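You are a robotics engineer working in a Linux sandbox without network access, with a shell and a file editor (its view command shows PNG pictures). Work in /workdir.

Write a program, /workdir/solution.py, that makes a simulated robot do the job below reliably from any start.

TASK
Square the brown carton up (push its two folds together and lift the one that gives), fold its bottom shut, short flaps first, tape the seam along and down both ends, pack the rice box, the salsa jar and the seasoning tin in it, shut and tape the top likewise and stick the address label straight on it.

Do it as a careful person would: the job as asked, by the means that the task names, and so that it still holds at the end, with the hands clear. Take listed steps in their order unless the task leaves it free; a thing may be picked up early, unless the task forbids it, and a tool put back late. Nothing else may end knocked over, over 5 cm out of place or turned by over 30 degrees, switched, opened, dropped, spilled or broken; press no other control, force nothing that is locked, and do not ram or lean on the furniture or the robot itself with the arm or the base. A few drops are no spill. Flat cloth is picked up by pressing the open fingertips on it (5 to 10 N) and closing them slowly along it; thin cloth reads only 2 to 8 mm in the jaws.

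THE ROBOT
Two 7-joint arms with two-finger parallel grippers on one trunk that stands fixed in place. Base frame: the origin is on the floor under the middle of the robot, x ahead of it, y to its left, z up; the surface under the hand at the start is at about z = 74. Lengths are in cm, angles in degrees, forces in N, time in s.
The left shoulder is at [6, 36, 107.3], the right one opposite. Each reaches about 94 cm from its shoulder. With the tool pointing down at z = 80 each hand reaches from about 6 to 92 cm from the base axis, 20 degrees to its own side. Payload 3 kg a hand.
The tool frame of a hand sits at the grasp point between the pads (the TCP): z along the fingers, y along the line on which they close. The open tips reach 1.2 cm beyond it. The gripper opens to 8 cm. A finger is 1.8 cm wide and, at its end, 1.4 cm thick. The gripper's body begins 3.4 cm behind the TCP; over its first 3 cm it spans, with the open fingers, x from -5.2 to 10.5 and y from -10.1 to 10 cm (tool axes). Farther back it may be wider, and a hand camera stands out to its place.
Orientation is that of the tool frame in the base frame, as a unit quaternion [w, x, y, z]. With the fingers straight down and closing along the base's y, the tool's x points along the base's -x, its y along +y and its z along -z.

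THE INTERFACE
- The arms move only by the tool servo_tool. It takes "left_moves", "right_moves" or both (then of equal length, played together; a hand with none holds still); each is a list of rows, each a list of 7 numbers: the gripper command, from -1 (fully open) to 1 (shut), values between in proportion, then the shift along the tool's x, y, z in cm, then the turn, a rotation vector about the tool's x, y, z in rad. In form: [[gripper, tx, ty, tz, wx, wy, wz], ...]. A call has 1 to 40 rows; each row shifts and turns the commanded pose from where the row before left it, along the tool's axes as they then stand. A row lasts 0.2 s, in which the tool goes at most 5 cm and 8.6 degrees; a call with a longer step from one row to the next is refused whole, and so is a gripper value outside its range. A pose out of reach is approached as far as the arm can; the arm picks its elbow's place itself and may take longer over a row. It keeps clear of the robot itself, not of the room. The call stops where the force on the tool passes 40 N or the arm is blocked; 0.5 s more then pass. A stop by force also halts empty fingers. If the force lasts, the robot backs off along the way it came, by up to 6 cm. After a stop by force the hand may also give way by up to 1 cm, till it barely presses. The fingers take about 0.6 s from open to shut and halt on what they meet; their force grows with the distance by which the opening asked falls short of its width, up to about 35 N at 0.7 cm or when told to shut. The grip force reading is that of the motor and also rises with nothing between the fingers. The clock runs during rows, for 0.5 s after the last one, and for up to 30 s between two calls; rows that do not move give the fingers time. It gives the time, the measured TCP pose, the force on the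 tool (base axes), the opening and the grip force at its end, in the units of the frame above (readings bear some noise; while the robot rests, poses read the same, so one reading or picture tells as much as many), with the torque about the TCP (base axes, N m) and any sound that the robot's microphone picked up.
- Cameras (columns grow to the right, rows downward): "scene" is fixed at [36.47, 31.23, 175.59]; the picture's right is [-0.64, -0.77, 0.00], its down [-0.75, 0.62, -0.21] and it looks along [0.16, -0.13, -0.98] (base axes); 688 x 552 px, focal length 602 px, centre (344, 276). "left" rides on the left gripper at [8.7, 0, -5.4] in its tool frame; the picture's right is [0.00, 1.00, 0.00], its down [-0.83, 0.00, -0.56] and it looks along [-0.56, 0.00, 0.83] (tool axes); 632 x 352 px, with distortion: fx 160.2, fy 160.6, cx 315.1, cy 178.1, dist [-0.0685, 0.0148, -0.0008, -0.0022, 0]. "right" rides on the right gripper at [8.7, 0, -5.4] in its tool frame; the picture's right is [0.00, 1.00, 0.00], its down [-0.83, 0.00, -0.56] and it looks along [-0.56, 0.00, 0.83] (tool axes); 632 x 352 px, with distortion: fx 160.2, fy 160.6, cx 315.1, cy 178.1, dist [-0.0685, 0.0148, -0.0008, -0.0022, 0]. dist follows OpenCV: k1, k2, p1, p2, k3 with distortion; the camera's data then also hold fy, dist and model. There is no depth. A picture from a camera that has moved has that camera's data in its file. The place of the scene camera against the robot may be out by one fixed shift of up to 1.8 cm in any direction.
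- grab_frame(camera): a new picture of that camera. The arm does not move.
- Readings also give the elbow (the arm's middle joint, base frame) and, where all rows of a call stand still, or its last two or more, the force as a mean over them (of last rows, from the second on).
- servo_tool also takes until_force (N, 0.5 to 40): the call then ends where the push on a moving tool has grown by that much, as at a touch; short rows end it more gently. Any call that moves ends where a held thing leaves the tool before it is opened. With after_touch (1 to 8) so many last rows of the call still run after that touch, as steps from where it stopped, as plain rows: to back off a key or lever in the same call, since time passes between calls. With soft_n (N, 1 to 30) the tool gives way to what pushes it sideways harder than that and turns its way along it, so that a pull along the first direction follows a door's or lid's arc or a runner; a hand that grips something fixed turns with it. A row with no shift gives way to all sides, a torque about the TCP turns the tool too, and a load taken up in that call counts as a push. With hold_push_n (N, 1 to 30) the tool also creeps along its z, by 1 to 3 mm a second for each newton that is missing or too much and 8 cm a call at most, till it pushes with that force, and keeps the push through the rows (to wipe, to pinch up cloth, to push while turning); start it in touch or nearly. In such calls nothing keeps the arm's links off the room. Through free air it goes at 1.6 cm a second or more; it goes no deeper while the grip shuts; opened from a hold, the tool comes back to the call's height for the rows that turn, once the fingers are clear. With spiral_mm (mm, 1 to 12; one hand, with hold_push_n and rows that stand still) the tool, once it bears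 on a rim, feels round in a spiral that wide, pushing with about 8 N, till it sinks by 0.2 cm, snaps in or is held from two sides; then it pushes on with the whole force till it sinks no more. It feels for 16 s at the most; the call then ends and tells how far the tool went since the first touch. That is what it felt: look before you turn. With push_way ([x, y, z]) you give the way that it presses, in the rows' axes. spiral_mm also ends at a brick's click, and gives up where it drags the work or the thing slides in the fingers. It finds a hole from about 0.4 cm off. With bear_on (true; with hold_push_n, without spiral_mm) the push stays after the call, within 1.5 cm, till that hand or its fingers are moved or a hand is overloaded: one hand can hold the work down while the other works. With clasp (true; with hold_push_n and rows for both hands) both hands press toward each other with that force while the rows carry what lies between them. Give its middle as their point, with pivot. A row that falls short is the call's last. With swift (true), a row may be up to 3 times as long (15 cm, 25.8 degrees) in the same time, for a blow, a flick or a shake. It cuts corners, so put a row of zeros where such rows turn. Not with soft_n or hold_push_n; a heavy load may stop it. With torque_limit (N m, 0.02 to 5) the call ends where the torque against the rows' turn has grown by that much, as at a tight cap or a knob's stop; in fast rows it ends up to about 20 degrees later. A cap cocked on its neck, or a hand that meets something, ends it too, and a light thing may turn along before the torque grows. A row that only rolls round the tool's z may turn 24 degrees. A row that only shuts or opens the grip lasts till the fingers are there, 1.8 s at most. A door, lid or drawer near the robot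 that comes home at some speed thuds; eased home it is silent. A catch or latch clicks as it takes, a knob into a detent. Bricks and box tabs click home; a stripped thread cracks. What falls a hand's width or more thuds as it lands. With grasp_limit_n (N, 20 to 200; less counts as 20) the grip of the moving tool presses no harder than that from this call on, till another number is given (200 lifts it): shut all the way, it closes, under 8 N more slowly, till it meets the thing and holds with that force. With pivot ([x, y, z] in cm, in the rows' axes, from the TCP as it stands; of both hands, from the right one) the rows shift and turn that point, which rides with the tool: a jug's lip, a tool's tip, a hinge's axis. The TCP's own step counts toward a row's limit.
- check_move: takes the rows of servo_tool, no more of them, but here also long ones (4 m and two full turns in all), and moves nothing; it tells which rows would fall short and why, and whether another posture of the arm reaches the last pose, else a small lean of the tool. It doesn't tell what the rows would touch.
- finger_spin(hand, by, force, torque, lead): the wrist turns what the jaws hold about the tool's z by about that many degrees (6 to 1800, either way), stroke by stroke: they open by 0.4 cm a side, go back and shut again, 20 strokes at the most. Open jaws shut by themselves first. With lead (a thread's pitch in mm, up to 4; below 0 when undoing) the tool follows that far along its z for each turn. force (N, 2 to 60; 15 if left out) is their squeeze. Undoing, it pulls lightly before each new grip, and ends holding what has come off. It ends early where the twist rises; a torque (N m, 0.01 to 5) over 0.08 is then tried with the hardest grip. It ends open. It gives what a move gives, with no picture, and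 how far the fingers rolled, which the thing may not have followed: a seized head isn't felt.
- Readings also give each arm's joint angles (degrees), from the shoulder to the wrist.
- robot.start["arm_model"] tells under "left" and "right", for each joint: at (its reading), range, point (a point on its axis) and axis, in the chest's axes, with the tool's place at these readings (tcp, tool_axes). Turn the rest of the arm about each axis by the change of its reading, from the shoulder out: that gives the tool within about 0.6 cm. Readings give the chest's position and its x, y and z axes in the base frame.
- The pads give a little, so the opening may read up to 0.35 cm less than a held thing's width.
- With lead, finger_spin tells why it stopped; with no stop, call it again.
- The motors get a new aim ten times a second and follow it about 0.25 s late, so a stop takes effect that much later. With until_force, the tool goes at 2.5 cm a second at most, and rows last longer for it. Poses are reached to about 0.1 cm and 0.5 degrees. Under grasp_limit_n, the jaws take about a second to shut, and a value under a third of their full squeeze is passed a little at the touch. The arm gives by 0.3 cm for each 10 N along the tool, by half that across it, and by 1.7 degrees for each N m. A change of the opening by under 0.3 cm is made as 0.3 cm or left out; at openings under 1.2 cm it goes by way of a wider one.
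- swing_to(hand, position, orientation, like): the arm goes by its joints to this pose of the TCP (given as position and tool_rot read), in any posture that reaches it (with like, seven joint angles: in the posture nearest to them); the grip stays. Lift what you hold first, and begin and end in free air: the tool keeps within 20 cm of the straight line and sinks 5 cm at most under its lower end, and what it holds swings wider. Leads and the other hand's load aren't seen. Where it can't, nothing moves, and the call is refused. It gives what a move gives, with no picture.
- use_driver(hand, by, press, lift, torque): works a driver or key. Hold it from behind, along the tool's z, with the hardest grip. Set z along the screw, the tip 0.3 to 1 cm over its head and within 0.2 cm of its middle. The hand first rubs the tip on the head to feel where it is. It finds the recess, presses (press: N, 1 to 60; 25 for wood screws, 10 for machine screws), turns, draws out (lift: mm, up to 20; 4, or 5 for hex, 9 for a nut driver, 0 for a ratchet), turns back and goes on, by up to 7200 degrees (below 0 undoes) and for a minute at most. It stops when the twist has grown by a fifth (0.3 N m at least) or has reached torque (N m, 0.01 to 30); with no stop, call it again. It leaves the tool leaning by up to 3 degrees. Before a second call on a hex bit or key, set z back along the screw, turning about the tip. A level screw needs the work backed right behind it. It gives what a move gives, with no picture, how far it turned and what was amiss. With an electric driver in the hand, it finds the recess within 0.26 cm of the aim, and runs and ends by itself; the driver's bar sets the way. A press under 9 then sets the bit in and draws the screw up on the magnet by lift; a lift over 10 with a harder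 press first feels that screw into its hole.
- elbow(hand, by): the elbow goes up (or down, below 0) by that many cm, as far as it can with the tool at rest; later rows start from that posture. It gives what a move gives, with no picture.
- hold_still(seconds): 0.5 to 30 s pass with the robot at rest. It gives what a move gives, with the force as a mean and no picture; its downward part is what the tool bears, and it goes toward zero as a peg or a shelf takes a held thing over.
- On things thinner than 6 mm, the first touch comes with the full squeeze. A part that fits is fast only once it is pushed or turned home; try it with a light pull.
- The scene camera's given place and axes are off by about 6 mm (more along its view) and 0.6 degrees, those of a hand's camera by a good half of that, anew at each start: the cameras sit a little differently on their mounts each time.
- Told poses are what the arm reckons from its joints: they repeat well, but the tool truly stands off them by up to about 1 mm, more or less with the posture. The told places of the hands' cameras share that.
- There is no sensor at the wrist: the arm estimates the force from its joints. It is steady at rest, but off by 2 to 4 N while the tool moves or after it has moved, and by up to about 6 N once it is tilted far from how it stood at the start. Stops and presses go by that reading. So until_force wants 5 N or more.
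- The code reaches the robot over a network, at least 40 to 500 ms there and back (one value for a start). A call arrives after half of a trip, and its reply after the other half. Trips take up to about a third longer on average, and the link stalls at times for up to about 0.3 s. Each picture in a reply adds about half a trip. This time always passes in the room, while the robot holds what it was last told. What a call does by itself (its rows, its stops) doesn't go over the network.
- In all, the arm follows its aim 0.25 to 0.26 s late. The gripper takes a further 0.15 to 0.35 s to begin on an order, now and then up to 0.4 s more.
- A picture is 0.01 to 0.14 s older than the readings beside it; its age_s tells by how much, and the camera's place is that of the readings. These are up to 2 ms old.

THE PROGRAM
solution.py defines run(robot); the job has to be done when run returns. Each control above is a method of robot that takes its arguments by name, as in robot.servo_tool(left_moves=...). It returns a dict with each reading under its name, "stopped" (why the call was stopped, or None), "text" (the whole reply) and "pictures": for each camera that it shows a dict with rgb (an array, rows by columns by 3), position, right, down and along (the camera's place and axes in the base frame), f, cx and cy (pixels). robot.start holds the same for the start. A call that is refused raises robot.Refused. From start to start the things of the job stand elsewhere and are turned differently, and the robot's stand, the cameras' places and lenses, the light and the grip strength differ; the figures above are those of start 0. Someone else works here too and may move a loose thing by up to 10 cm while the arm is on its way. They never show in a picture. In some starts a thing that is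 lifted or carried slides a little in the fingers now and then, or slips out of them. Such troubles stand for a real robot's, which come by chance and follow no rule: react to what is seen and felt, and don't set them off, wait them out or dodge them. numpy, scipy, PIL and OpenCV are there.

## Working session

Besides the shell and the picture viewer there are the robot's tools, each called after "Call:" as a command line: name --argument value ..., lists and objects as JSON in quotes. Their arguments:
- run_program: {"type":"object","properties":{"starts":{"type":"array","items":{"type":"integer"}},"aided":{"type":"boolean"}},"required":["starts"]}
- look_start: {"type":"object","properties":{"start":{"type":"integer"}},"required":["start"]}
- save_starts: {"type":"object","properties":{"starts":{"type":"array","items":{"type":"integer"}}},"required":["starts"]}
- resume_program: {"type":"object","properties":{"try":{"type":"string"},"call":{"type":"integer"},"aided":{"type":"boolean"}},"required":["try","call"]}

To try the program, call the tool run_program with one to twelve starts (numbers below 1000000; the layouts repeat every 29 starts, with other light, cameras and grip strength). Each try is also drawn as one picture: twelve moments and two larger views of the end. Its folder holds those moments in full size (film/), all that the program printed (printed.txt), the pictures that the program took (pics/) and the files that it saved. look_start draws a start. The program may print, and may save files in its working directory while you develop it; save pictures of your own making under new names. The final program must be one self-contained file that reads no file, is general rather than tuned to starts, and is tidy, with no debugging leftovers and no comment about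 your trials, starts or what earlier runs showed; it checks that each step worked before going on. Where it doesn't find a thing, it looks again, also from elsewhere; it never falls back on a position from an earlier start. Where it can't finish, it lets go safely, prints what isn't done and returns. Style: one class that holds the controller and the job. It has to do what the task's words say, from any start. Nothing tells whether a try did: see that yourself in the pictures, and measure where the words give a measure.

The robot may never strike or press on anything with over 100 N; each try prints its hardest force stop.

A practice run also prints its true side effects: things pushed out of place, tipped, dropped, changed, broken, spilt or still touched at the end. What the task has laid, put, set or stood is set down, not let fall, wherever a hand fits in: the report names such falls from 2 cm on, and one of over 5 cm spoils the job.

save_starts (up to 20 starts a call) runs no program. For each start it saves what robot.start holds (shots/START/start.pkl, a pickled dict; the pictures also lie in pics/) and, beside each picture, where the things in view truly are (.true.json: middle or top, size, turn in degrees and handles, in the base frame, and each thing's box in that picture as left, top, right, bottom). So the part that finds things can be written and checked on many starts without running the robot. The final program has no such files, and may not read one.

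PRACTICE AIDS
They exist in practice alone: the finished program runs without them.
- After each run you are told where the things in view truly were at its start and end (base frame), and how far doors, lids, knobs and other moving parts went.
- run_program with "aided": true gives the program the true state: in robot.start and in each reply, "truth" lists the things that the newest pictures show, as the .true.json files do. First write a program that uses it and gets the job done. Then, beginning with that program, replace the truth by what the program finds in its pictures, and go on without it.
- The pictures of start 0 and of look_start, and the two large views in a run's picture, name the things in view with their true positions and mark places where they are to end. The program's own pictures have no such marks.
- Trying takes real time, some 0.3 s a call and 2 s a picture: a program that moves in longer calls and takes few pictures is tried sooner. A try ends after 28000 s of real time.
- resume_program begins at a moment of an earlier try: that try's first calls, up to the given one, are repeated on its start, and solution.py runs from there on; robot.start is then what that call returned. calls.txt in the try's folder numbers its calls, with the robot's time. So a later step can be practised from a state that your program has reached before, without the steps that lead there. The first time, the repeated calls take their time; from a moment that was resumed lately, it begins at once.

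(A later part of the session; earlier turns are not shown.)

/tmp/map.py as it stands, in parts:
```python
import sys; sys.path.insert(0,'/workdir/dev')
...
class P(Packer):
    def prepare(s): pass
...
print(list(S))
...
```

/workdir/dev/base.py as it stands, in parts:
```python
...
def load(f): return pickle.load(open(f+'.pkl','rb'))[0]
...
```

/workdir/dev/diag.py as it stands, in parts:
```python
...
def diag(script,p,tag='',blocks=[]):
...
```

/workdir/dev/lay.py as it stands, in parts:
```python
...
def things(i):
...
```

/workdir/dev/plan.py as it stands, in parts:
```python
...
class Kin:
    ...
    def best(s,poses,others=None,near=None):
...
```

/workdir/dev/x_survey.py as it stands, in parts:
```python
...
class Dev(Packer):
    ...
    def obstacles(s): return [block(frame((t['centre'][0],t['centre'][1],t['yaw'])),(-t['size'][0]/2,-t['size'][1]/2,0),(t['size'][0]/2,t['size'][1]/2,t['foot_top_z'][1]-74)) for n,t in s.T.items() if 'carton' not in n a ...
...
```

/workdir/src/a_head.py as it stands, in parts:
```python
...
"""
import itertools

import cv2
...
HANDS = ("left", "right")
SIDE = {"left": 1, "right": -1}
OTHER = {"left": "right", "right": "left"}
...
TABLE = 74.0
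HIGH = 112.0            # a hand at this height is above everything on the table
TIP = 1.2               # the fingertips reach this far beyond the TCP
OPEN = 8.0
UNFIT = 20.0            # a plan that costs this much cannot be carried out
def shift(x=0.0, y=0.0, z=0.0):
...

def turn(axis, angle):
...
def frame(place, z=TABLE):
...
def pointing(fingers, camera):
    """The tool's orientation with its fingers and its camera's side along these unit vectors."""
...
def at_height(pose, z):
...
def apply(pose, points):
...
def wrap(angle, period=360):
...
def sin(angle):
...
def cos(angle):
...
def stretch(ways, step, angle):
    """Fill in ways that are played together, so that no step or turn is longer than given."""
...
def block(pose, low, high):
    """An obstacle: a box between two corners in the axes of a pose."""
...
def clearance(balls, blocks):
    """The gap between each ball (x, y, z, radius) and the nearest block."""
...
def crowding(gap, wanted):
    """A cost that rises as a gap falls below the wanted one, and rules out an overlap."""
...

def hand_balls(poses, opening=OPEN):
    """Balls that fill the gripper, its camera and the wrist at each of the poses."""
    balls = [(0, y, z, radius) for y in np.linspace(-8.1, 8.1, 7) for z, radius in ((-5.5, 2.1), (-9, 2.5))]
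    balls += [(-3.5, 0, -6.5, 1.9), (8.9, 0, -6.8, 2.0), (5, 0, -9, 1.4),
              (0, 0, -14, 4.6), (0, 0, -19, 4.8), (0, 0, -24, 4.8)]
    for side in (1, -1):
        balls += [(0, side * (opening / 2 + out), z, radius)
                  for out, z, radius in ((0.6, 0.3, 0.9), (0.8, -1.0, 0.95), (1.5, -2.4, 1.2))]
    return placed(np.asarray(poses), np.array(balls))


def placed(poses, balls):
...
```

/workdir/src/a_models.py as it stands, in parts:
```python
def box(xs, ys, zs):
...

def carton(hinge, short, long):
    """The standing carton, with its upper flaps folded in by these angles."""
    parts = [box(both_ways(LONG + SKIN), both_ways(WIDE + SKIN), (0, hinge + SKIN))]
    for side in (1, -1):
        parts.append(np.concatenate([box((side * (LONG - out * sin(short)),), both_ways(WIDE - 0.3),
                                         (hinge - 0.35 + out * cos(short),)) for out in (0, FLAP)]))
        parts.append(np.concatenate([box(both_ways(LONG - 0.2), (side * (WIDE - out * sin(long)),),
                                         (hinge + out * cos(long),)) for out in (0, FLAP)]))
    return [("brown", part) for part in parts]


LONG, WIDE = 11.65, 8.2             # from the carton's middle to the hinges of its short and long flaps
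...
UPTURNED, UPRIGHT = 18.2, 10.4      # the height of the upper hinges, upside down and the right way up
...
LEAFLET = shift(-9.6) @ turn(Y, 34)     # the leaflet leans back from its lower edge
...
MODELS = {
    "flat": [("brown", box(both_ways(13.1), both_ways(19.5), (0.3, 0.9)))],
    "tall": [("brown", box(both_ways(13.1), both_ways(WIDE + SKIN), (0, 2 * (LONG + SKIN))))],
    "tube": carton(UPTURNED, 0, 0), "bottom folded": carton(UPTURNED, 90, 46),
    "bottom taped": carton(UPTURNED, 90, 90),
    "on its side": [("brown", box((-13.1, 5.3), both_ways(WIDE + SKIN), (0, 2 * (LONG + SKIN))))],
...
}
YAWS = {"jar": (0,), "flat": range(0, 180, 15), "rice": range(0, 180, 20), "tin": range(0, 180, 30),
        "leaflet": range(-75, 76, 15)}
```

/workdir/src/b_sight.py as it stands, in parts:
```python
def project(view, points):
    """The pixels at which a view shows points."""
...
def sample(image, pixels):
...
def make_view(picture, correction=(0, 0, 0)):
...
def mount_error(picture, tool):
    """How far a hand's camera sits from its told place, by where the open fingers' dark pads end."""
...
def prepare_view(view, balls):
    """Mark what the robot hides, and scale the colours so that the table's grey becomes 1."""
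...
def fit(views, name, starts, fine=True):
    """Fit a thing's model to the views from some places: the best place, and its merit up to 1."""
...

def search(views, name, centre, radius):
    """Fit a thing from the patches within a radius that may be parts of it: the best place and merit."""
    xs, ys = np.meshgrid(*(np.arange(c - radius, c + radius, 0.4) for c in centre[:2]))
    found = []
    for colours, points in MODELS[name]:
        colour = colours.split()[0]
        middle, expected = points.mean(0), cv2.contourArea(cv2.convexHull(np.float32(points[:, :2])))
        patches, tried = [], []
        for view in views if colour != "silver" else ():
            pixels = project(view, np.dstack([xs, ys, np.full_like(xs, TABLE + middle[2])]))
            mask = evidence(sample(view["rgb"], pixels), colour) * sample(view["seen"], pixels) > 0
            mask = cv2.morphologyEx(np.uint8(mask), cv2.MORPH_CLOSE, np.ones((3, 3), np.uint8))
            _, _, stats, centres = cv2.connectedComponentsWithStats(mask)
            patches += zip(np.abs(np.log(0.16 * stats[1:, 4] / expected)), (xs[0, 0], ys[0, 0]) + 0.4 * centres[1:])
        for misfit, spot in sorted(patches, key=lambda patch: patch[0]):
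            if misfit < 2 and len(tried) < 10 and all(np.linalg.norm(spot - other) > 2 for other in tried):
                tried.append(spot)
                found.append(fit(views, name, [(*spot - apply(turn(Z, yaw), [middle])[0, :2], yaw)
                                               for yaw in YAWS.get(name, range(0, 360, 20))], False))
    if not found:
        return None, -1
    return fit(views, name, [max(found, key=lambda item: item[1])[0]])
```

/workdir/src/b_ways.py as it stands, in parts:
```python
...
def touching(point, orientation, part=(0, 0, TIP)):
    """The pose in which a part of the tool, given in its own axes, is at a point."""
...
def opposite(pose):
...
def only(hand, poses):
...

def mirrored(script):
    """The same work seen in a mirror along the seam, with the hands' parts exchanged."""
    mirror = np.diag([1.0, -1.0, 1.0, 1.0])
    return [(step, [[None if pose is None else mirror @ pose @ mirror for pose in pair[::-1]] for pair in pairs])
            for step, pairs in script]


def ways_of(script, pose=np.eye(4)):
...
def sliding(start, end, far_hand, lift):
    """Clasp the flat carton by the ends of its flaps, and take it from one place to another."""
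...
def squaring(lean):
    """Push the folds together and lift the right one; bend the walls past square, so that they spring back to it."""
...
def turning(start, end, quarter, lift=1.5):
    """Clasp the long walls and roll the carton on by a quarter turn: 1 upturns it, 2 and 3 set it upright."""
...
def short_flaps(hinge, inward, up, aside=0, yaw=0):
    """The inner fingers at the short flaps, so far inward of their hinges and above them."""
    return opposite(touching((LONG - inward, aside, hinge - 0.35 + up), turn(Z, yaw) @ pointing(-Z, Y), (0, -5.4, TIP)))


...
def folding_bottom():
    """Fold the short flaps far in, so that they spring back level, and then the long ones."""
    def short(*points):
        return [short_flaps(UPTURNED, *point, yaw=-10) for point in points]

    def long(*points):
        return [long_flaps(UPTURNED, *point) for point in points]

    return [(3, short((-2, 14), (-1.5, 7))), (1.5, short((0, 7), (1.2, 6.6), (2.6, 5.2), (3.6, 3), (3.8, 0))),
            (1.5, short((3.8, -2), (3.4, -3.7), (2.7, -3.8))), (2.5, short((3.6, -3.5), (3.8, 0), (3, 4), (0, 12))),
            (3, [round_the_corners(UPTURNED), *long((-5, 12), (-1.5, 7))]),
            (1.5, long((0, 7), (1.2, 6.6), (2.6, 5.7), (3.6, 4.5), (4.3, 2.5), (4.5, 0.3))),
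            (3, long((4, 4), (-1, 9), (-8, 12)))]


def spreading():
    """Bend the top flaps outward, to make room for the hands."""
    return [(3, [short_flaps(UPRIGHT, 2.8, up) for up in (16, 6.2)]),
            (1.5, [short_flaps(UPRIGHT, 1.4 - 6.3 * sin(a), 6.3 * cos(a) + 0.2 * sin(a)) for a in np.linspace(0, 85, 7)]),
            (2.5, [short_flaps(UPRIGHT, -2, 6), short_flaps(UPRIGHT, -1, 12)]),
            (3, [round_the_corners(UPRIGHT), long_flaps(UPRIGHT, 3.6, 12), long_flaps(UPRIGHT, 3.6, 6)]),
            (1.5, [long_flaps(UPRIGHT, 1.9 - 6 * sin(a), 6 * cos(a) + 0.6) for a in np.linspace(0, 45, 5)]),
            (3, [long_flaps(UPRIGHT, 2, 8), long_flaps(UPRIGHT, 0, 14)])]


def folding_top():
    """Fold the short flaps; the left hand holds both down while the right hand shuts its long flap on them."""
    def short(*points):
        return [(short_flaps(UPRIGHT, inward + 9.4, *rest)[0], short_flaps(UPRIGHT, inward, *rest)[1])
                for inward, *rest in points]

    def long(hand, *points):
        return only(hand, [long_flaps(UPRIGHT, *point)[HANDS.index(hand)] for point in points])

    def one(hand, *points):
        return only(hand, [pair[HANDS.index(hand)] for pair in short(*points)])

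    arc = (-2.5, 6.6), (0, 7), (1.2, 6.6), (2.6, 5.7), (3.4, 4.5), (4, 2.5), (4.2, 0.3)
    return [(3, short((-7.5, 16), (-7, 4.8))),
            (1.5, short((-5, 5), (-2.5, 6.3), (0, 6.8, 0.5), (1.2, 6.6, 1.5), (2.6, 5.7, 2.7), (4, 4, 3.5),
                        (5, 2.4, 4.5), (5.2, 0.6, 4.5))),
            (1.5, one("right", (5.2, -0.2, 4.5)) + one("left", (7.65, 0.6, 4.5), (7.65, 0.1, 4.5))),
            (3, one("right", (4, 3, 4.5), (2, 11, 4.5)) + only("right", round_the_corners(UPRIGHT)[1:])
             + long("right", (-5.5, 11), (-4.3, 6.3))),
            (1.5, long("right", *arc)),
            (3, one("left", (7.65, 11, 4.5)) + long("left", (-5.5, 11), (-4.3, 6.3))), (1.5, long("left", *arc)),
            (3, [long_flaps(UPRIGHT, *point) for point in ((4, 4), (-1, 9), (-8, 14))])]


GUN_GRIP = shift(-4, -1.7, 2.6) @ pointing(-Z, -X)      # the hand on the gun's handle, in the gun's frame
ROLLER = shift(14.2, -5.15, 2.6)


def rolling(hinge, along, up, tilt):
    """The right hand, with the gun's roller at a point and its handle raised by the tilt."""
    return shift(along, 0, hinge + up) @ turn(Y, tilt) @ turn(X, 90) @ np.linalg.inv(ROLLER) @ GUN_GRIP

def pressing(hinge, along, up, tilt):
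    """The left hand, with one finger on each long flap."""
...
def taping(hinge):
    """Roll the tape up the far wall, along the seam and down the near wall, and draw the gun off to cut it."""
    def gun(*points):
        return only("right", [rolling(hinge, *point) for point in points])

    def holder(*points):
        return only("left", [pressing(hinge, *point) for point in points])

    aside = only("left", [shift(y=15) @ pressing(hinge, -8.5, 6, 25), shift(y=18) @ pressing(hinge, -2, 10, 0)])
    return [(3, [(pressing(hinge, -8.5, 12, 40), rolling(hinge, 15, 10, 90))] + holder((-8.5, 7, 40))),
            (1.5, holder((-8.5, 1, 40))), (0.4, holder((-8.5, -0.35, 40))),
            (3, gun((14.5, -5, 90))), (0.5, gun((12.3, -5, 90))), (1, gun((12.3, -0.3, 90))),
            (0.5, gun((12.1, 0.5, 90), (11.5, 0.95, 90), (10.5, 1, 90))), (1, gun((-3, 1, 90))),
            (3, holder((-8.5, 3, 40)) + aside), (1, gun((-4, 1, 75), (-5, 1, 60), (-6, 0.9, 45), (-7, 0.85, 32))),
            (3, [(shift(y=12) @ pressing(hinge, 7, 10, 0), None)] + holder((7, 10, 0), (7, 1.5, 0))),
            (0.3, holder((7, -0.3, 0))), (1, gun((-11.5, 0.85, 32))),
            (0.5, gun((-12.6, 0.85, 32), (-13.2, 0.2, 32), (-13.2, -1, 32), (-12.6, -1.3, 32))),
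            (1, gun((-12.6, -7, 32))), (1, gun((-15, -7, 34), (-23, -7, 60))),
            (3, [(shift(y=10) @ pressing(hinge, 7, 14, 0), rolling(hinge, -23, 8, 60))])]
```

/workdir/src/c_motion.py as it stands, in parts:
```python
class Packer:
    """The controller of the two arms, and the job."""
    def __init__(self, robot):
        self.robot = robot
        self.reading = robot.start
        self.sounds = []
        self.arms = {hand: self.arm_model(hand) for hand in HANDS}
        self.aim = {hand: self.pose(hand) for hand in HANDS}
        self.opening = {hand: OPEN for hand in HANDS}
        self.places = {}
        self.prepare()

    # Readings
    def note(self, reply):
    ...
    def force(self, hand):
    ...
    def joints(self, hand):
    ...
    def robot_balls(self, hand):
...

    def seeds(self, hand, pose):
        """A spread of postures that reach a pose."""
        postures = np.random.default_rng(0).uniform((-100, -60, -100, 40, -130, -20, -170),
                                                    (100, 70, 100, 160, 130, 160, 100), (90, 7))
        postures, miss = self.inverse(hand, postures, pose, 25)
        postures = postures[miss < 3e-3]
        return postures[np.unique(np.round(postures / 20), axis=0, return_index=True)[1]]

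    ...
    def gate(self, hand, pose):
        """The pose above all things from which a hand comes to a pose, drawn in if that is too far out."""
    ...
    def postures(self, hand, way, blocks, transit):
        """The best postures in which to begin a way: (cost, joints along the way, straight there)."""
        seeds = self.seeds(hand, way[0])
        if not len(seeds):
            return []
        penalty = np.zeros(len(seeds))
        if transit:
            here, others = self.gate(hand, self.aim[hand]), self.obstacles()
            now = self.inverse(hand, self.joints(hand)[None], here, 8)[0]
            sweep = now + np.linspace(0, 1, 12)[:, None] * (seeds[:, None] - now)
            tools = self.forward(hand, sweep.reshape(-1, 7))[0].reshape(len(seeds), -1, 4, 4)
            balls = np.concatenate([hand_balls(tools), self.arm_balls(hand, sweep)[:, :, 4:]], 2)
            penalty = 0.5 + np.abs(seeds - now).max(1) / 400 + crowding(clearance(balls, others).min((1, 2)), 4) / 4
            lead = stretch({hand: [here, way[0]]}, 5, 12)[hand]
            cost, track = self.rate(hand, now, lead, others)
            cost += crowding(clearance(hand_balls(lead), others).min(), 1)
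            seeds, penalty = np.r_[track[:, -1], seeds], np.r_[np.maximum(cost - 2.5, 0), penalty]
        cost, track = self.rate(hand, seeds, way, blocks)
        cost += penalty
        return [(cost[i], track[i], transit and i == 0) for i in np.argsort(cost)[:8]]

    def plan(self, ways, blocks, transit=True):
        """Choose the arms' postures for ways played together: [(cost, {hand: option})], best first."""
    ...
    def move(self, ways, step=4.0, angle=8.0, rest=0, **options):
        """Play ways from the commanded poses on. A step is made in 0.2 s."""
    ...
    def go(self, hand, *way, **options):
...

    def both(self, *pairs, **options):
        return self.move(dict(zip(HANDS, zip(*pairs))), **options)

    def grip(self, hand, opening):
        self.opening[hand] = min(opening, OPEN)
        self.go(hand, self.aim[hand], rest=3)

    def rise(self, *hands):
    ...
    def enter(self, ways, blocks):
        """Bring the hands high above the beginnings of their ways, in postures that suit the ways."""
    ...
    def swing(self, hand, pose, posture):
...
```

```bash
cd /workdir; python - <<'EOF'
s=open('src/a_head.py').read()
s=s.replace("import itertools\n","import heapq\nimport itertools\n")
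s=s.replace('''def hand_balls(poses, opening=OPEN):
    """Balls that fill the gripper, its camera and the wrist at each of the poses."""
''','''def cheapest(options):
    """The best of some (choice, costs), or None. The costs are iterators, read only as far as needed."""
    heap = [(0.0, index, 0.0, choice, costs) for index, (choice, costs) in enumerate(options)]
    while heap:
        rank, index, total, choice, costs = heapq.heappop(heap)
        cost = next(costs, None)
        if cost is None:
            return choice
        if total + cost < UNFIT:
            heapq.heappush(heap, (rank + cost - 0.5, index, total + cost, choice, costs))
    return None


def hand_balls(poses, opening=OPEN, load=()):
    """Balls that fill the gripper, its camera, the wrist and a load at each of the poses."""
''')
s=s.replace("return placed(np.asarray(poses), np.array(balls))","return placed(np.asarray(poses), np.array([*balls, *load]))")
open('src/a_head.py','w').write(s)

s=open('src/a_models.py').read()
s=s.replace('''def carton(hinge''','''def bounds(name):
    points = np.concatenate([points for _, points in MODELS[name]])
    return points.min(0), points.max(0)


def lattice(low, high):
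    """Small balls that fill a box."""
    points = box(*(np.linspace(a, b, 2 + int((b - a) / 3)) for a, b in zip(low, high)))
    return np.c_[points, np.zeros(len(points))]


def blocks_of(name, place):
    if name == "leaflet":
        return [block(frame(place) @ LEAFLET, (0, -21.5, -20), (25, 21.5, 31))]
    if name == "jar":
        return [block(frame(place) @ turn(Z, a), (-2.7, -1.5, -5), (2.7, 1.5, 7)) for a in (0, 60, 120)]
    return [block(frame(place), points.min(0) - 5 * Z * (points[:, 2].min() < 2), points.max(0))
            for _, points in MODELS[name]]


def carton(hinge''')
s=s.replace('''YAWS = {''','''GOODS = "rice", "jar", "tin"
THINGS = "leaflet", "gun", "label", *GOODS
SEEN, WELL_SEEN = 0.1, 0.4      # the merits of a fit that shows a thing, and of one that leaves no doubt
YAWS = {''')
open('src/a_models.py','w').write(s)

s=open('src/b_sight.py').read()
s=s.replace('''def search(views, name, centre, radius):
    """Fit a thing from the patches within a radius that may be parts of it: the best place and merit."""''','''def search(views, name, centre, radius, blocks):
    """Fit a thing from patches within a radius and outside the blocks: the best place and its merit."""''')
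s=s.replace('''            if misfit < 2 and len(tried) < 10 and all(np.linalg.norm(spot - other) > 2 for other in tried):
''','''            free = 25 < np.linalg.norm(spot) < 115 and clearance(np.array([*spot, TABLE + 0.5, 0]), blocks) > 0
            if free and misfit < 2 and len(tried) < 10 and all(np.linalg.norm(spot - other) > 2 for other in tried):
''')
open('src/b_sight.py','w').write(s)

s=open('src/b_ways.py').read()
s=s.replace('''    return opposite(touching((LONG - inward, aside, hinge - 0.35 + up), turn(Z, yaw) @ pointing(-Z, Y), (0, -5.4, TIP)))
''','''    orientation = turn(Y, np.interp(inward, (-2, 2), (-18, 0))) @ turn(Z, yaw) @ pointing(-Z, Y)
    return opposite(touching((LONG - inward, aside, hinge - 0.35 + up), orientation, (0, -5.4, TIP)))
''')
s=s.replace("short((-2, 14), (-1.5, 7))","short((-2, 11), (-1.5, 7))")
s=s.replace("for up in (16, 6.2)","for up in (12, 6.2)").replace("short((-7.5, 16), (-7, 4.8))","short((-7.5, 11), (-7, 4.8))")
s=s.replace('''            (1, gun((-12.6, -7, 32))), (1, gun((-15, -7, 34), (-23, -7, 60))),
            (3, [(shift(y=10) @ pressing(hinge, 7, 14, 0), rolling(hinge, -23, 8, 60))])]''','''            (1, gun((-12.6, -7, 32))), (1, gun((-16, -7, 32)) + only("right", [shift(y=-9) @ rolling(hinge, -18, -2, 32)])),
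            (3, [(shift(y=10) @ pressing(hinge, 7, 14, 0), shift(y=-12) @ rolling(hinge, -16, 6, 32))])]''')
s+='''

FLOOR = 0.65        # the height of the carton's floor
SLOTS = {"rice": (4.6, 2.7), "jar": (-4.7, -3.2), "tin": (-4.7, 3.2)}       # where the TCP lets each go


def grasps(name):
    """The ways to hold a thing from above: (cost, the hand's pose in the thing's frame, the width held)."""
    if name == "gun":
        return [(0, GUN_GRIP, 2.2)]
    length, width, height = np.ptp(bounds(name), axis=0)
    options = {"rice": [(off / 3, yaw, off, width) for yaw in (0, 180) for off in (1.2, 2.4)],
               "tin": [(0, yaw, 0, width) for yaw in (0, 180)] + [(1.5, yaw, 0, length) for yaw in (90, 270)],
               "jar": [(0, yaw, 0, width) for yaw in range(0, 360, 30)]}[name]
    return [(cost, turn(Z, yaw) @ shift(off, 0, height - 0.6) @ pointing(-Z, -X), held) for cost, yaw, off, held in options]


def stowing(name, grasp, width):
    """The hand's pose when a thing, leaning inward, touches the carton's floor with one edge."""
    x, y = SLOTS[name]
    out = np.sign(x)
    return (shift(x - out * width / 2, y, FLOOR) @ turn(Y, -8 * out) @ shift(out * width / 2, 0, grasp[2, 3])
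            @ pointing(-Z, -np.sign(y) * Y))
'''
open('src/b_ways.py','w').write(s)

s=open('src/c_motion.py').read()
s=s.replace('''        self.places = {}
        self.prepare()
''','''        self.load = {hand: () for hand in HANDS}
        self.mounts = {hand: mount_error(robot.start["pictures"][hand], self.pose(hand)) for hand in HANDS}
        self.state = "flat"
        self.places = {}
''')
s=s.replace("balls = np.concatenate([hand_balls(tools), self","balls = np.concatenate([hand_balls(tools, OPEN, self.load[hand]), self")
s=s.replace("clearance(hand_balls(lead), others)","clearance(hand_balls(lead, OPEN, self.load[hand]), others)")
s=s.replace('''    def seeds(self, hand, pose):''','''    def obstacles(self, *without):
        return [part for name, place in self.places.items() if name not in without
                for part in blocks_of(self.state if name == "carton" else name, place)]

    def seeds(self, hand, pose):''')
s=s.replace('''    def both(self, *pairs, **options):
        return self.move(dict(zip(HANDS, zip(*pairs))), **options)
''','''    def play(self, script, pose=np.eye(4)):
        for step, pairs in script:
            here = [np.linalg.inv(pose) @ self.aim[hand] for hand in HANDS]
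            ways = ways_of([(step, [here, *pairs])], pose)
            self.move({hand: way[1:] for hand, way in ways.items()}, step, 7, rest=2)
''')
s=s.replace('''    def grip(self, hand, opening):
        self.opening[hand] = min(opening, OPEN)
        self.go(hand, self.aim[hand], rest=3)
''','''    def grip(self, opening, *hands):
        self.opening.update({hand: min(opening, OPEN) for hand in hands})
        self.move({hand: [self.aim[hand]] for hand in hands}, rest=4)
''')
open('src/c_motion.py','w').write(s)
EOF
cat > src/d_job.py <<'EOF'

    # Seeing

    def snap(self, hand):
        picture = self.note(self.robot.grab_frame(camera=hand))["pictures"][hand]
        view = make_view(picture, self.pose(hand)[:3, :3] @ self.mounts[hand])
        return prepare_view(view, np.concatenate([self.robot_balls(each) for each in HANDS]))

    def look(self, centre, height=HIGH):
        """The views of both hands, from left and right above a point."""
        above = frame((*centre[:2], np.degrees(np.arctan2(centre[1], centre[0])) / 2), height)
        self.opening = {hand: OPEN for hand in HANDS}
        self.enter({hand: [above @ shift(-2.5, 20 * SIDE[hand]) @ turn(Y, 10) @ pointing(-Z, -X)] for hand in HANDS},
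                   self.obstacles())
        return [self.snap(hand) for hand in HANDS]

    def track(self, views, name, model=None):
        """Bring a thing's place up to date, and tell how well the views show it."""
        model, old = model or name, self.places[name]
        place, merit = fit(views, model, [old])
        if merit < WELL_SEEN:
            found = search(views, model, old, 22, self.obstacles(name))
            if found[1] > max(merit + 0.1, (SEEN + WELL_SEEN) / 2):
                place, merit = found
        if merit > SEEN:
            period = 360 if name in ("gun", "label", "leaflet") else 180
            self.places[name] = np.array([*place[:2], old[2] + wrap(place[2] - old[2], period)])
        return merit

    def survey(self):
        """Find all the things, looking from further places until each is seen well."""
        views, merits = [], {}
        for offset in ((0, 0), (0, 0), (-5, 22), (-5, -22), (10, 0)):
            centre = self.places.get("carton", (55, 5))[:2] + np.array(offset)
            views = views[-2:] + self.look(centre * min(1, 68 / np.linalg.norm(centre)))
            for name in ("carton", *THINGS) if "carton" in self.places else ("carton",):
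                if merits.get(name, 0) < WELL_SEEN:
                    place, merit = search(views, "flat" if name == "carton" else name, centre, 62, self.obstacles(name))
                    if merit > merits.get(name, SEEN):
                        self.places[name], merits[name] = place, merit
            if len(merits) > len(THINGS) and min(merits.values()) > (SEEN + WELL_SEEN) / 2:
                break
        missing = [name for name in ("carton", *THINGS) if name not in merits and name != "leaflet"]
        if missing:
            raise RuntimeError("not found: " + ", ".join(missing))
        views = self.look(self.places["carton"] * min(1, 68 / np.linalg.norm(self.places["carton"][:2])))
        self.track(views, "carton", "flat")
        self.places["carton"][2] += flat_turn(views, self.places["carton"])
        self.places["carton"][2] = wrap(self.places["carton"][2])
        points = [apply(frame(place), points) for name, place in self.places.items()
                  for _, points in MODELS["flat" if name == "carton" else name]]
        self.table = ConvexHull(np.concatenate(points)[:, :2]).equations

    def inspect(self, *states):
        """Look at the carton, and take the one of these states that it shows best."""
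        views = self.look(self.places["carton"], max(HIGH, TABLE + 18 + max(bounds(each)[1][2] for each in states)))
        self.state = max(states, key=lambda state: fit(views, state, [self.places["carton"]])[1])
        if self.track(views, "carton", self.state) < SEEN:
            raise RuntimeError("the carton is not as it should be")
        for name in THINGS[1:]:
            if name in self.places:
                self.track(views, name)

    # Choosing where to work

    def spots(self):
        """Places for the carton that are surely on the table, which lies under all the things."""
        return [np.array([x, y, yaw], float) for x in range(38, 75, 2) for y in range(-40, 41, 2)
                if (self.table @ (x, y, 1)).max() < -8 for yaw in range(-56, 41, 8)]

    def costs(self, penalty, place, tasks):
        """Rate a place step by step for tasks, each a script in the carton's frame and what it must avoid."""
        pose = frame(place)
        shoulders = {hand: apply(np.linalg.inv(pose), self.arms[hand]["points"][1:2]) for hand in HANDS}
        reach = np.concatenate([np.linalg.norm(wrists[hand] - shoulders[hand], axis=1)
                                for _, wrists, _, _ in tasks for hand in HANDS])
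        yield penalty + (max(reach.max() - 70, 0) / 3) ** 2 + (max(30 - reach.min(), 0) / 2) ** 2
        yield sum(crowding(clearance(placed(pose, balls), blocks).min(), 1.5) for _, _, balls, blocks in tasks)
        for script, _, _, blocks in tasks:
            yield self.plan(ways_of(script, pose), blocks, False)[0][0] / 2

    def task(self, script, without=(), loads={}):
        ways = stretch(ways_of(script), 2, 10)
        wrists = {hand: way[:, :3, 3] - 27 * way[:, :3, 2] for hand, way in ways.items()}
        balls = np.concatenate([hand_balls(way, OPEN, loads.get(hand, ())).reshape(-1, 4) for hand, way in ways.items()])
        balls = balls[np.unique(np.round(balls), axis=0, return_index=True)[1]]
        return script, wrists, balls, self.obstacles("carton", *without)

    def carrying_costs(self, script, start, state, give=0):
        """Rate a script that clasps the carton at a place and carries it; it may push things by `give`."""
        blocks = self.obstacles("carton")
        ways = stretch(ways_of(script), 3, 12)
        yield crowding(min(clearance(hand_balls(way), blocks).min() for way in ways.values()), 1)
        carried = np.array(ways_of(script[2:-2])["left"])
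        room = placed(carried @ np.linalg.inv(carried[0]) @ frame(start), lattice(*bounds(state)))
        yield crowding(clearance(room, blocks).min() + give, 1.5 + give)
        yield self.plan(ways_of(script), blocks, False)[0][0] / 2

    def travel(self, place):
        change = place - self.places["carton"]
        return np.linalg.norm(change[:2]) / 25 + abs(change[2]) / 100

    def choose(self, options):
        choice = cheapest(options)
        if choice is None:
            raise RuntimeError("there is no room for it within reach")
        return choice

    # The carton

    def perform(self, scripts, opening=OPEN):
        """Play that one of some scripts which suits the carton's place best."""
        pose, blocks = frame(self.places["carton"]), self.obstacles("carton")
        script = min(scripts, key=lambda each: self.plan(ways_of(each, pose), blocks)[0][0])
        self.opening = {hand: opening for hand in HANDS}
        self.enter(ways_of(script, pose), blocks)
        self.play(script, pose)

    def carry(self, script, end):
        """Play a script that clasps the carton, if both hands then feel it between them."""
        self.opening = {hand: OPEN for hand in HANDS}
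        self.enter(ways_of(script), self.obstacles("carton"))
        self.play(script[:2])
        free = self.force("left") - self.force("right")
        self.play(script[2:3])
        apart = (self.aim["left"] - self.aim["right"])[:3, 3]
        if (self.force("left") - self.force("right") - free) @ apart < 4 * np.linalg.norm(apart):
            self.play(script[1::-1])
            raise RuntimeError("the hands do not feel the carton")
        self.play(script[3:])
        self.places["carton"] = np.array(end)

    def square(self):
        start = self.places["carton"]
        tasks = {lean: [self.task(squaring(lean)), self.task(turning(np.zeros(3), np.zeros(3), 1))] for lean in (0, 12)}

        def slide_costs(end, hand, lift):
            yield from self.carrying_costs(sliding(start, end, hand, lift), start, "flat", 1.5)

        options = [((start, lean, None), self.costs(lean / 12, start, tasks[lean])) for lean in tasks]
        options += [((end, 0, slide), itertools.chain(self.costs(3 + self.travel(end) + slide[1] / 2, end, tasks[0]),
                                                      slide_costs(end, *slide)))
                    for end in self.spots() for slide in (("left", 0), ("right", 0))]
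        end, lean, slide = self.choose(options)
        if slide:
            self.carry(sliding(start, end, *slide), end)
            self.inspect("flat")
        self.perform([squaring(lean)], 4)

    def roll(self, quarter, tasks):
        """Roll the carton by a quarter turn, to a place that suits one of some lists of tasks."""
        start = self.places["carton"]

        def roll_costs(end):
            yield from self.carrying_costs(turning(start, end, quarter), start, self.state)

        end = self.choose((end, itertools.chain(self.costs(self.travel(end), end, each), roll_costs(end)))
                          for end in self.spots() for each in tasks)
        self.carry(turning(start, end, quarter), end)

    def upturn(self):
        tape = self.task(taping(UPTURNED), ["gun"], {"right": GUN_BALLS})
        onward = self.task(turning(np.zeros(3), np.zeros(3), 2))
        self.roll(1, [[tape, self.task(script), onward] for script in either_way(folding_bottom())])

    def turn_over(self):
        quarter = 2 if self.state == "bottom taped" else 3
        tape = self.task(taping(UPRIGHT), ["gun", *GOODS], {"right": GUN_BALLS})
        last = self.task(turning(np.zeros(3), np.zeros(3), 3))
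        self.roll(quarter, [[tape, self.task(fold, GOODS), self.task(spread), last]
                            for fold, spread in zip(either_way(folding_top()), either_way(spreading()))])

    # The gun and the goods

    def pick(self, name, hands, onward):
        """Take a thing up with the hand and the grasp that suit it and the way onward best."""
        for _ in range(6):
            pose, blocks = frame(self.places[name]), self.obstacles(name)

            def grasp_costs(hand, cost, grasp, width):
                way = stretch({hand: [shift(z=6) @ pose @ grasp, pose @ grasp]}, 1, 10)[hand]
                yield cost + crowding(clearance(hand_balls(way, min(width + 2.4, OPEN)), blocks).min() + 0.5, 1.5)
                yield self.plan({hand: way[[0, -1]]}, blocks, False)[0][0]
                yield self.plan({hand: onward(grasp, width)}, self.obstacles(name, "carton"), False)[0][0] if onward else 0

            hand, grasp, width = self.choose(((hand, grasp, width), grasp_costs(hand, cost, grasp, width))
                                             for hand in hands for cost, grasp, width in grasps(name))
            self.park(OTHER[hand])
            self.opening[hand] = min(width + 2.4, OPEN)
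            self.enter({hand: [shift(z=8) @ pose @ grasp, pose @ grasp]}, blocks)
            if self.close_in(hand, name, grasp):
                self.grip(0, hand)
                self.go(hand, shift(z=2) @ self.aim[hand], step=1, rest=1)
                if abs(self.width(hand) - width) < 0.6:
                    return hand, grasp, width
                self.go(hand, shift(z=-2) @ self.aim[hand], step=1)
                self.grip(width + 2.4, hand)
            self.go(hand, at_height(self.aim[hand], TABLE + 24))
            self.track([self.snap(hand)], name)
        raise RuntimeError(f"the {name} could not be grasped")

    def close_in(self, hand, name, grasp):
        """Lower the open hand round a thing, looking again on the way. False if it is no longer there."""
        top = bounds(name)[1][2] - grasp[2, 3] + TIP
        for height in (top + 6, top + 1, 0):
            before = self.places[name]
            goal = shift(z=height) @ frame(before) @ grasp
            if self.go(hand, goal, **({"step": 3, "rest": 1} if height else {"step": 0.5, "until_force": 8})):
                return False
            if height and (self.track([self.snap(hand)], name) < SEEN
                           or np.linalg.norm((self.places[name] - before)[:2]) > 2):
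                return False
            if height:
                self.go(hand, shift(z=height) @ frame(self.places[name]) @ grasp, step=1)
        return True

    def park(self, hand):
        self.enter({hand: [shift(36, 42 * SIDE[hand], HIGH + 3) @ pointing(-Z, -X)]}, self.obstacles())

    def set_down(self, hand, pose, opening):
        """Lower what a hand holds until it stands, let go and lift the hand off."""
        self.go(hand, shift(z=2.5) @ pose, step=2.5, rest=2)
        if self.go(hand, shift(z=-0.4) @ pose, step=0.3, until_force=7):
            self.go(hand, shift(z=0.15) @ self.aim[hand])
        self.grip(opening, hand)
        self.load[hand] = ()
        self.go(hand, self.aim[hand] @ shift(z=-3), step=1)
        self.go(hand, shift(z=12) @ self.aim[hand])

    def tape(self):
        hinge = UPTURNED if self.state == "bottom folded" else UPRIGHT
        script, pose = taping(hinge), frame(self.places["carton"])
        self.pick("gun", ["right"], None)
        home = shift(z=-2) @ self.aim["right"]
        self.load["right"] = GUN_BALLS
        place = self.places.pop("gun")
        self.go("right", shift(z=12) @ home)
        self.opening["left"] = OPEN
        self.enter(ways_of(script, pose), self.obstacles("carton"))
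        self.play(script, pose)
        self.enter({"right": [shift(z=12) @ home, home]}, self.obstacles())
        self.go("right", shift(z=12) @ home)
        self.set_down("right", home, 4.6)
        self.places["gun"] = place

    def pack(self, name):
        def onward(grasp, width):
            end = frame(self.places["carton"]) @ stowing(name, grasp, width)
            return [shift(z=20) @ end, end]

        hand, grasp, width = self.pick(name, HANDS, onward)
        self.load[hand] = placed(np.linalg.inv(grasp), lattice(*bounds(name)))
        del self.places[name]
        self.go(hand, shift(z=8) @ self.aim[hand])
        above, end = onward(grasp, width)
        self.enter({hand: [above, end]}, self.obstacles("carton"))
        self.go(hand, above)
        if abs(self.width(hand) - width) > 0.6:
            raise RuntimeError(f"the {name} slipped")
        self.set_down(hand, end, width + 1.2)
        self.inspect("spread")

    # The job

    def advance(self, state, step):
        """Do a step that brings the carton into a new state, and check by sight that it has."""
        before = self.state
        for _ in range(3):
            step()
            self.inspect(state, before)
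            if self.state == state:
                return
        raise RuntimeError(f"the carton is still {before}")

    def steps(self):
        return [("find the things", self.survey),
                ("square the carton up", lambda: self.advance("tall", self.square)),
                ("stand it on its top", lambda: self.advance("tube", self.upturn)),
                ("fold its bottom", lambda: self.advance("bottom folded", lambda: self.perform(either_way(folding_bottom())))),
                ("tape its bottom", lambda: self.advance("bottom taped", self.tape)),
                ("turn it on its side", lambda: self.advance("on its side", self.turn_over)),
                ("turn it upright", lambda: self.advance("open", self.turn_over)),
                ("spread its top flaps", lambda: self.advance("spread", lambda: self.perform(either_way(spreading())))),
                *((f"pack the {name}", lambda name=name: self.pack(name)) for name in GOODS),
                ("fold its top", lambda: self.advance("top folded", lambda: self.perform(either_way(folding_top())))),
                ("tape its top", lambda: self.advance("top taped", self.tape))]

    def work(self):
        for _, step in self.steps():
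            step()


def run(robot):
    Packer(robot).work()
EOF
python - <<'EOF'
s=open('/workdir/src/b_ways.py').read()
s=s.replace('''def mirrored(script):
    """The same work seen in a mirror along the seam, with the hands' parts exchanged."""
    mirror = np.diag([1.0, -1.0, 1.0, 1.0])
    return [(step, [[None if pose is None else mirror @ pose @ mirror for pose in pair[::-1]] for pair in pairs])
            for step, pairs in script]
''','''def either_way(script):
    """A script, and its image in a mirror along the seam, in which the hands exchange their parts."""
    mirror = np.diag([1.0, -1.0, 1.0, 1.0])
    return script, [(step, [[None if pose is None else mirror @ pose @ mirror for pose in pair[::-1]] for pair in pairs])
                    for step, pairs in script]
''')
s=s.replace('''ROLLER = shift(14.2, -5.15, 2.6)
''','''ROLLER = shift(14.2, -5.15, 2.6)
GUN_BALLS = placed(np.linalg.inv(GUN_GRIP), np.array(
    [(x, -1.7, 2.9, 1.6) for x in (-14, -11, -8)]
    + [(x, y, z, radius) for z in (1.2, 4.6) for x, y, radius in (
        (14.2, -5.15, 1.2), (12, -2.5, 1.2), (10, 0, 1.2), *((3.6 + 4.1 * cos(a), 0.9 + 4.1 * sin(a), 1.2) for a in range(0, 360, 45)))]))
''')
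open('/workdir/src/b_ways.py','w').write(s)
s=open('/workdir/src/b_sight.py').read()
s+='''

def flat_turn(views, place):
    """0 if the flat carton shows the slots between its flaps left of its middle, else 180."""
    xs, ys = np.meshgrid(np.r_[-12:-6:0.3, 6:12:0.3], np.arange(2, 5, 0.1))
    depths = []
    for yaw in (0, 180):
        points = apply(frame(place) @ turn(Z, yaw), np.dstack([xs, ys, np.full_like(xs, 0.9)]))
        lines = [sample(view["rgb"], project(view, points)).mean((1, 2)) for view in views]
        depths.append(sum(1 - line.min() / np.median(line) for line in lines))
    return 0 if depths[0] > depths[1] else 180
'''
open('/workdir/src/b_sight.py','w').write(s)
EOF
sed -i 's/mirrored(\([a-z_]*()\))/either_way(\1)[1]/g' /tmp/map.py; python /tmp/map.py; cat dev/build.py
```

```text
['sq', 't1', 't2', 't3', 'fb', 'fbm', 'tb', 'sp', 'spm', 'ft', 'ftm', 'tt']
(40, 10, -40) [ 0 53 45 41 30  1 73 29  1 29  2 82]
(40, 10, -25) [ 0  3 29 99 24  1 76 25  1 27  2 75]
(40, 10, -12) [ 0  0  1  1  4  1 99  2  1 24  2 72]
(40, 10, 0) [ 0  0  0  1  1  1 73  0  3  0  3 89]
(40, 10, 15) [ 2 85 41 99  0  2 99  1  3  1  6 99]
(44, 18, -40) [ 0 39 39 39 32  1 75 28  1 30  2 87]
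(44, 18, -25) [ 0  3 99 99 29  1 82 26  1 29 23 80]
(44, 18, -12) [ 0  0  0  0 25  1 98  3  1 25  2 72]
(44, 18, 0) [ 0  0  0  0  3  1 60  1  2  3  2 39]
(44, 18, 15) [ 1  0  1  1  0  5 37  0 27  1 28 43]
(48, 12, -40) [ 0 99 99 42 32  0 44 30  0 31  0 54]
(48, 12, -25) [ 0  0  1  3 28  0 59 26  0 28  0 40]
(48, 12, -12) [ 0  0  0  0  4  0 51  4  0 25  0 35]
(48, 12, 0) [0 0 0 0 2 1 3 1 1 2 1 2]
(48, 12, 15) [ 0  0  1  1  0 25 33  0  2  0  3 30]
(60, 8, -40) [ 0 32 84 99 36  0 53 32  0 32  1 47]
(60, 8, -25) [ 0  0  2  0 32  0 54 33  0 33  0 39]
(60, 8, -12) [ 0  0  1  0 29 26  1 25  2 28  3  1]
(60, 8, 0) [ 0  0  1  0 24 57  0  3 35 24 40  1]
(60, 8, 15) [ 0  0  2  0  1 71 52  1 63  1 56 46]
(63, 8, -40) [24 34 63 99 58  0 56 55  0 31  2 45]
(63, 8, -25) [ 0  1 27  1 74 25 45 34  1 34  3 33]
(63, 8, -12) [ 0  0  2  0 30 40  0 29 36 30 48  0]
(63, 8, 0) [ 0  0  2  0 25 61  2  4 50 25 54  1]
(63, 8, 15) [ 0  0  3  0  1 65 30  2 96  2 68 30]
(66, 8, -40) [30 46 75 58 66 26 58 99  0 60  2 42]
(66, 8, -25) [ 0 27 39 27 59 37 36 89 35 61 37 31]
(66, 8, -12) [ 0  0  3  0 58 54  0 47 29 65 34  0]
(66, 8, 0) [ 0  0  3  0 54 92 38 29 69 30 88 43]
(66, 8, 15) [ 0  0 28  0  3 75 99  1 62  3 62 99]
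(66, 16, -40) [33 37 99 99 86 28 53 55 25 35 30 48]
(66, 16, -25) [ 0 28 43 28 57 40 46 35 88 33 39 38]
(66, 16, -12) [ 0  0  3  0 32 98 32 33 32 32 34  3]
(66, 16, 0) [ 0  0  3  0 29 62 29 27 38 29 69 71]
(66, 16, 15) [ 0  1 32  1  4 90 99  2 67 26 66 35]
import sys,glob
s=''.join(open(f).read() for f in sorted(glob.glob('/workdir/src/*.py')))
for a in sys.argv[1:]: s+='\n\n'+open(a).read()
open('/workdir/solution.py','w').write(s.rstrip('\n')+'\n')
```

```bash
cd /workdir; cat > dev/x_reach.py <<'EOF'
def run(robot):
    s=Packer(robot)
    s.enter({'left':[shift(25,60,125)@pointing(-Z,-X)]},[])
    for p,sc,h in [((48,12,-12),taping(UPTURNED),'right'),((60,8,-25),taping(UPTURNED),'right'),((44,18,0),taping(UPTURNED),'right'),((48,12,15),taping(UPTURNED),'right'),((63,8,-40),taping(UPRIGHT),'right'),((63,8,15),taping(UPTURNED),'right')]:
        way=ways_of(sc,frame(p))[h]; full=stretch({h:[s.gate(h,way[0]),*way]},6,14)[h]
        opts=s.postures(h,full,[],False)
        for c,tr,_ in opts[:1]:
            try: s.swing(h,full[0],tr[0])
            except Exception as e: print(p,'swing',e); continue
            W=[full[0]]+[b for a,b in zip([None]+way,way) if a is None or not np.allclose(a,b)]
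            W=np.array(W); st=np.linalg.inv(W[:-1])@W[1:]
            rows=np.c_[-np.ones(len(st)),st[:,:3,3],Rotation.from_matrix(st[:,:3,:3]).as_rotvec()]
            r=robot.check_move(right_moves=rows.tolist())
            print(p,round(c,1),tr[0].round(0),s.joints(h),'n',len(rows),'\n    ',r['text'][:420])
EOF
python dev/build.py dev/x_reach.py
```

```text
(no output)
```

Call:
run_program --starts '[3]' --aided true

```text
start 3: the program ran to its end; ended at 26 s after 14 calls; force stops 0; side effects: none; picture: runs/045_start3/film.png
truly, at the start (base frame, cm): brown carton middle [71.5, 24.0, 74.2], turned -90.0 degrees; rice box middle [68.6, 59.7, 77.6], turned 41.0 degrees; brown carton inside top [67.0, 24.0, 82.3], turned -90.0 degrees; salsa jar middle [61.0, -9.8, 77.5], turned -90.0 degrees; seasoning tin middle [59.7, 42.1, 77.7], turned -154.0 degrees; address label middle [82.0, 53.0, 81.5], turned -90.0 degrees; tortilla warmer middle [13.5, 73.5, 77.0], turned 0.0 degrees; brown carton back bottom flap middle [62.4, 8.0, 75.1], turned to 0.0 degrees (shut 90.0, open 0.0); brown carton right bottom flap middle [62.8, 4.5, 74.5], turned to -0.0 degrees (shut 90.0, open 0.0); brown carton back wall middle [71.5, 8.0, 75.1], turned to 178.0 degrees (shut 90.0, open 0.0); handle holder middle [16.5, 91.0, 74.9], turned 0.0 degrees; brown carton back top flap middle [80.6, 8.0, 75.1], turned to 0.0 degrees (shut 90.0, open 0.0); brown carton front bottom flap middle [62.4, 24.0, 74.2], turned to 0.0 degrees (shut 90.0, open 0.0); warming stone middle [5.0, 93.5, 74.9], turned 90.0 degrees; red tape gun middle [75.4, -18.1, 76.9], turned 10.0 degrees; brown carton left bottom flap middle [62.8, 27.5, 74.8], turned to 0.0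 degrees (shut 90.0, open 0.0)
truly, at the end (base frame, cm): brown carton middle [71.5, 24.0, 74.2], turned -90.0 degrees; rice box middle [68.6, 59.7, 77.6], turned 41.0 degrees; brown carton inside top [67.0, 24.0, 82.3], turned -90.0 degrees; salsa jar middle [61.0, -9.8, 77.5], turned -90.0 degrees; seasoning tin middle [59.7, 42.1, 77.7], turned -154.0 degrees; address label middle [82.0, 53.0, 81.5], turned -90.0 degrees
truly, parts that move: brown carton back bottom flap turns from 90 (shut) to 0 (open) degrees: 0 at the start, 0 to 0 on the way, 0 at the end; brown carton right bottom flap turns from 90 (shut) to 0 (open) degrees: -0 at the start, -0 to -0 on the way, -0 at the end; brown carton back wall turns from 90 (shut) to 0 (open) degrees: 178 at the start, 178 to 178 on the way, 178 at the end; brown carton back top flap turns from 90 (shut) to 0 (open) degrees: 0 at the start, 0 to 0 on the way, 0 at the end; brown carton front bottom flap turns from 90 (shut) to 0 (open) degrees: 0 at the start, 0 to 0 on the way, 0 at the end; brown carton left bottom flap turns from 90 (shut) to 0 (open) degrees: 0 at the start, 0 to 0 on the way, 0 at the end; brown carton left wall turns from 90 (shut) to 0 (open) degrees: 2 at the start, 2 to 2 on the way, 2 at the end; brown carton front top flap turns from 90 (shut) to 0 (open) degrees: 0 at the start, 0 to 0 on the way, 0 at the end
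(48, 12, -12) 50.8 [-101.  -29.  118.  102.  126.   72.   65.] [-100.3  -29.9  116.1  102.5  126.9   73.2   65.3] n 21 
     right hand would fall short: row 13, 14, 15, 16, 17, 18, 20, 21 (row 13: joint 5 at its end (1 is at the shoulder); short by 3.3 cm and 0.0 degrees; no clear posture reaches the last pose from here; it does with the tool turned by [-12.0, 3.0, 8.0] degrees about the base axes)
(60, 8, -25) 53.9 [-117.  -35.  123.   92.  130.   66.   68.] [-115.7  -36.7  121.2   92.   131.3   67.7   68.6] n 21 
     right hand would fall short: row 13, 14, 15, 16, 17, 18, 19, 20, 21 (row 13: joint 3, 5 at its end (1 is at the shoulder); short by 4.7 cm and 1.0 degrees; no clear posture reaches the last pose from here; it does with the tool turned by [-12.0, 5.0, 8.0] degrees about the base axes)
(44, 18, 0) 25.9 [-14.  45.  71.  90.  70.  31.  63.] [-13.7  44.6  69.9  89.9  71.1  31.2  62.5] n 21 
     every row is in reach
(48, 12, 15) 31.8 [ 58.  27. -36.  93. 108.  88.  66.] [ 54.4  25.5 -32.   93.2 106.   86.4  65.7] n 21 
     right hand would fall short: row 20, 21 (row 20: joint 4 at its end (1 is at the shoulder); short by 2.2 cm and 0.0 degrees; another posture of the arm reaches the last pose)
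(63, 8, -40) 44.8 [-32.  80.  90.  76. 164.  -7. -64.] [-32.5  77.7  90.6  77.2 154.7  -6.  -53. ] n 21 
     right hand would fall short: row 9, 10, 11, 12, 13, 14, 15, 16, 17, 18, 19, 20, 21 (row 9: joint 5 at its end (1 is at the shoulder); short by 0.5 cm and 1.0 degrees; another posture of the arm reaches the last pose)
(63, 8, 15) 29.5 [-35.  77.  96. 101.   9.  38.  96.] [-35.4  63.8  89.2  99.3  30.7  42.7  83.2] n 21 
     right hand would fall short: row 1, 2, 3, 4, 5, 6 (row 1: the arm is stretched; short by 5.6 cm and 0.0 degrees; another posture of the arm reaches the last pose)
```

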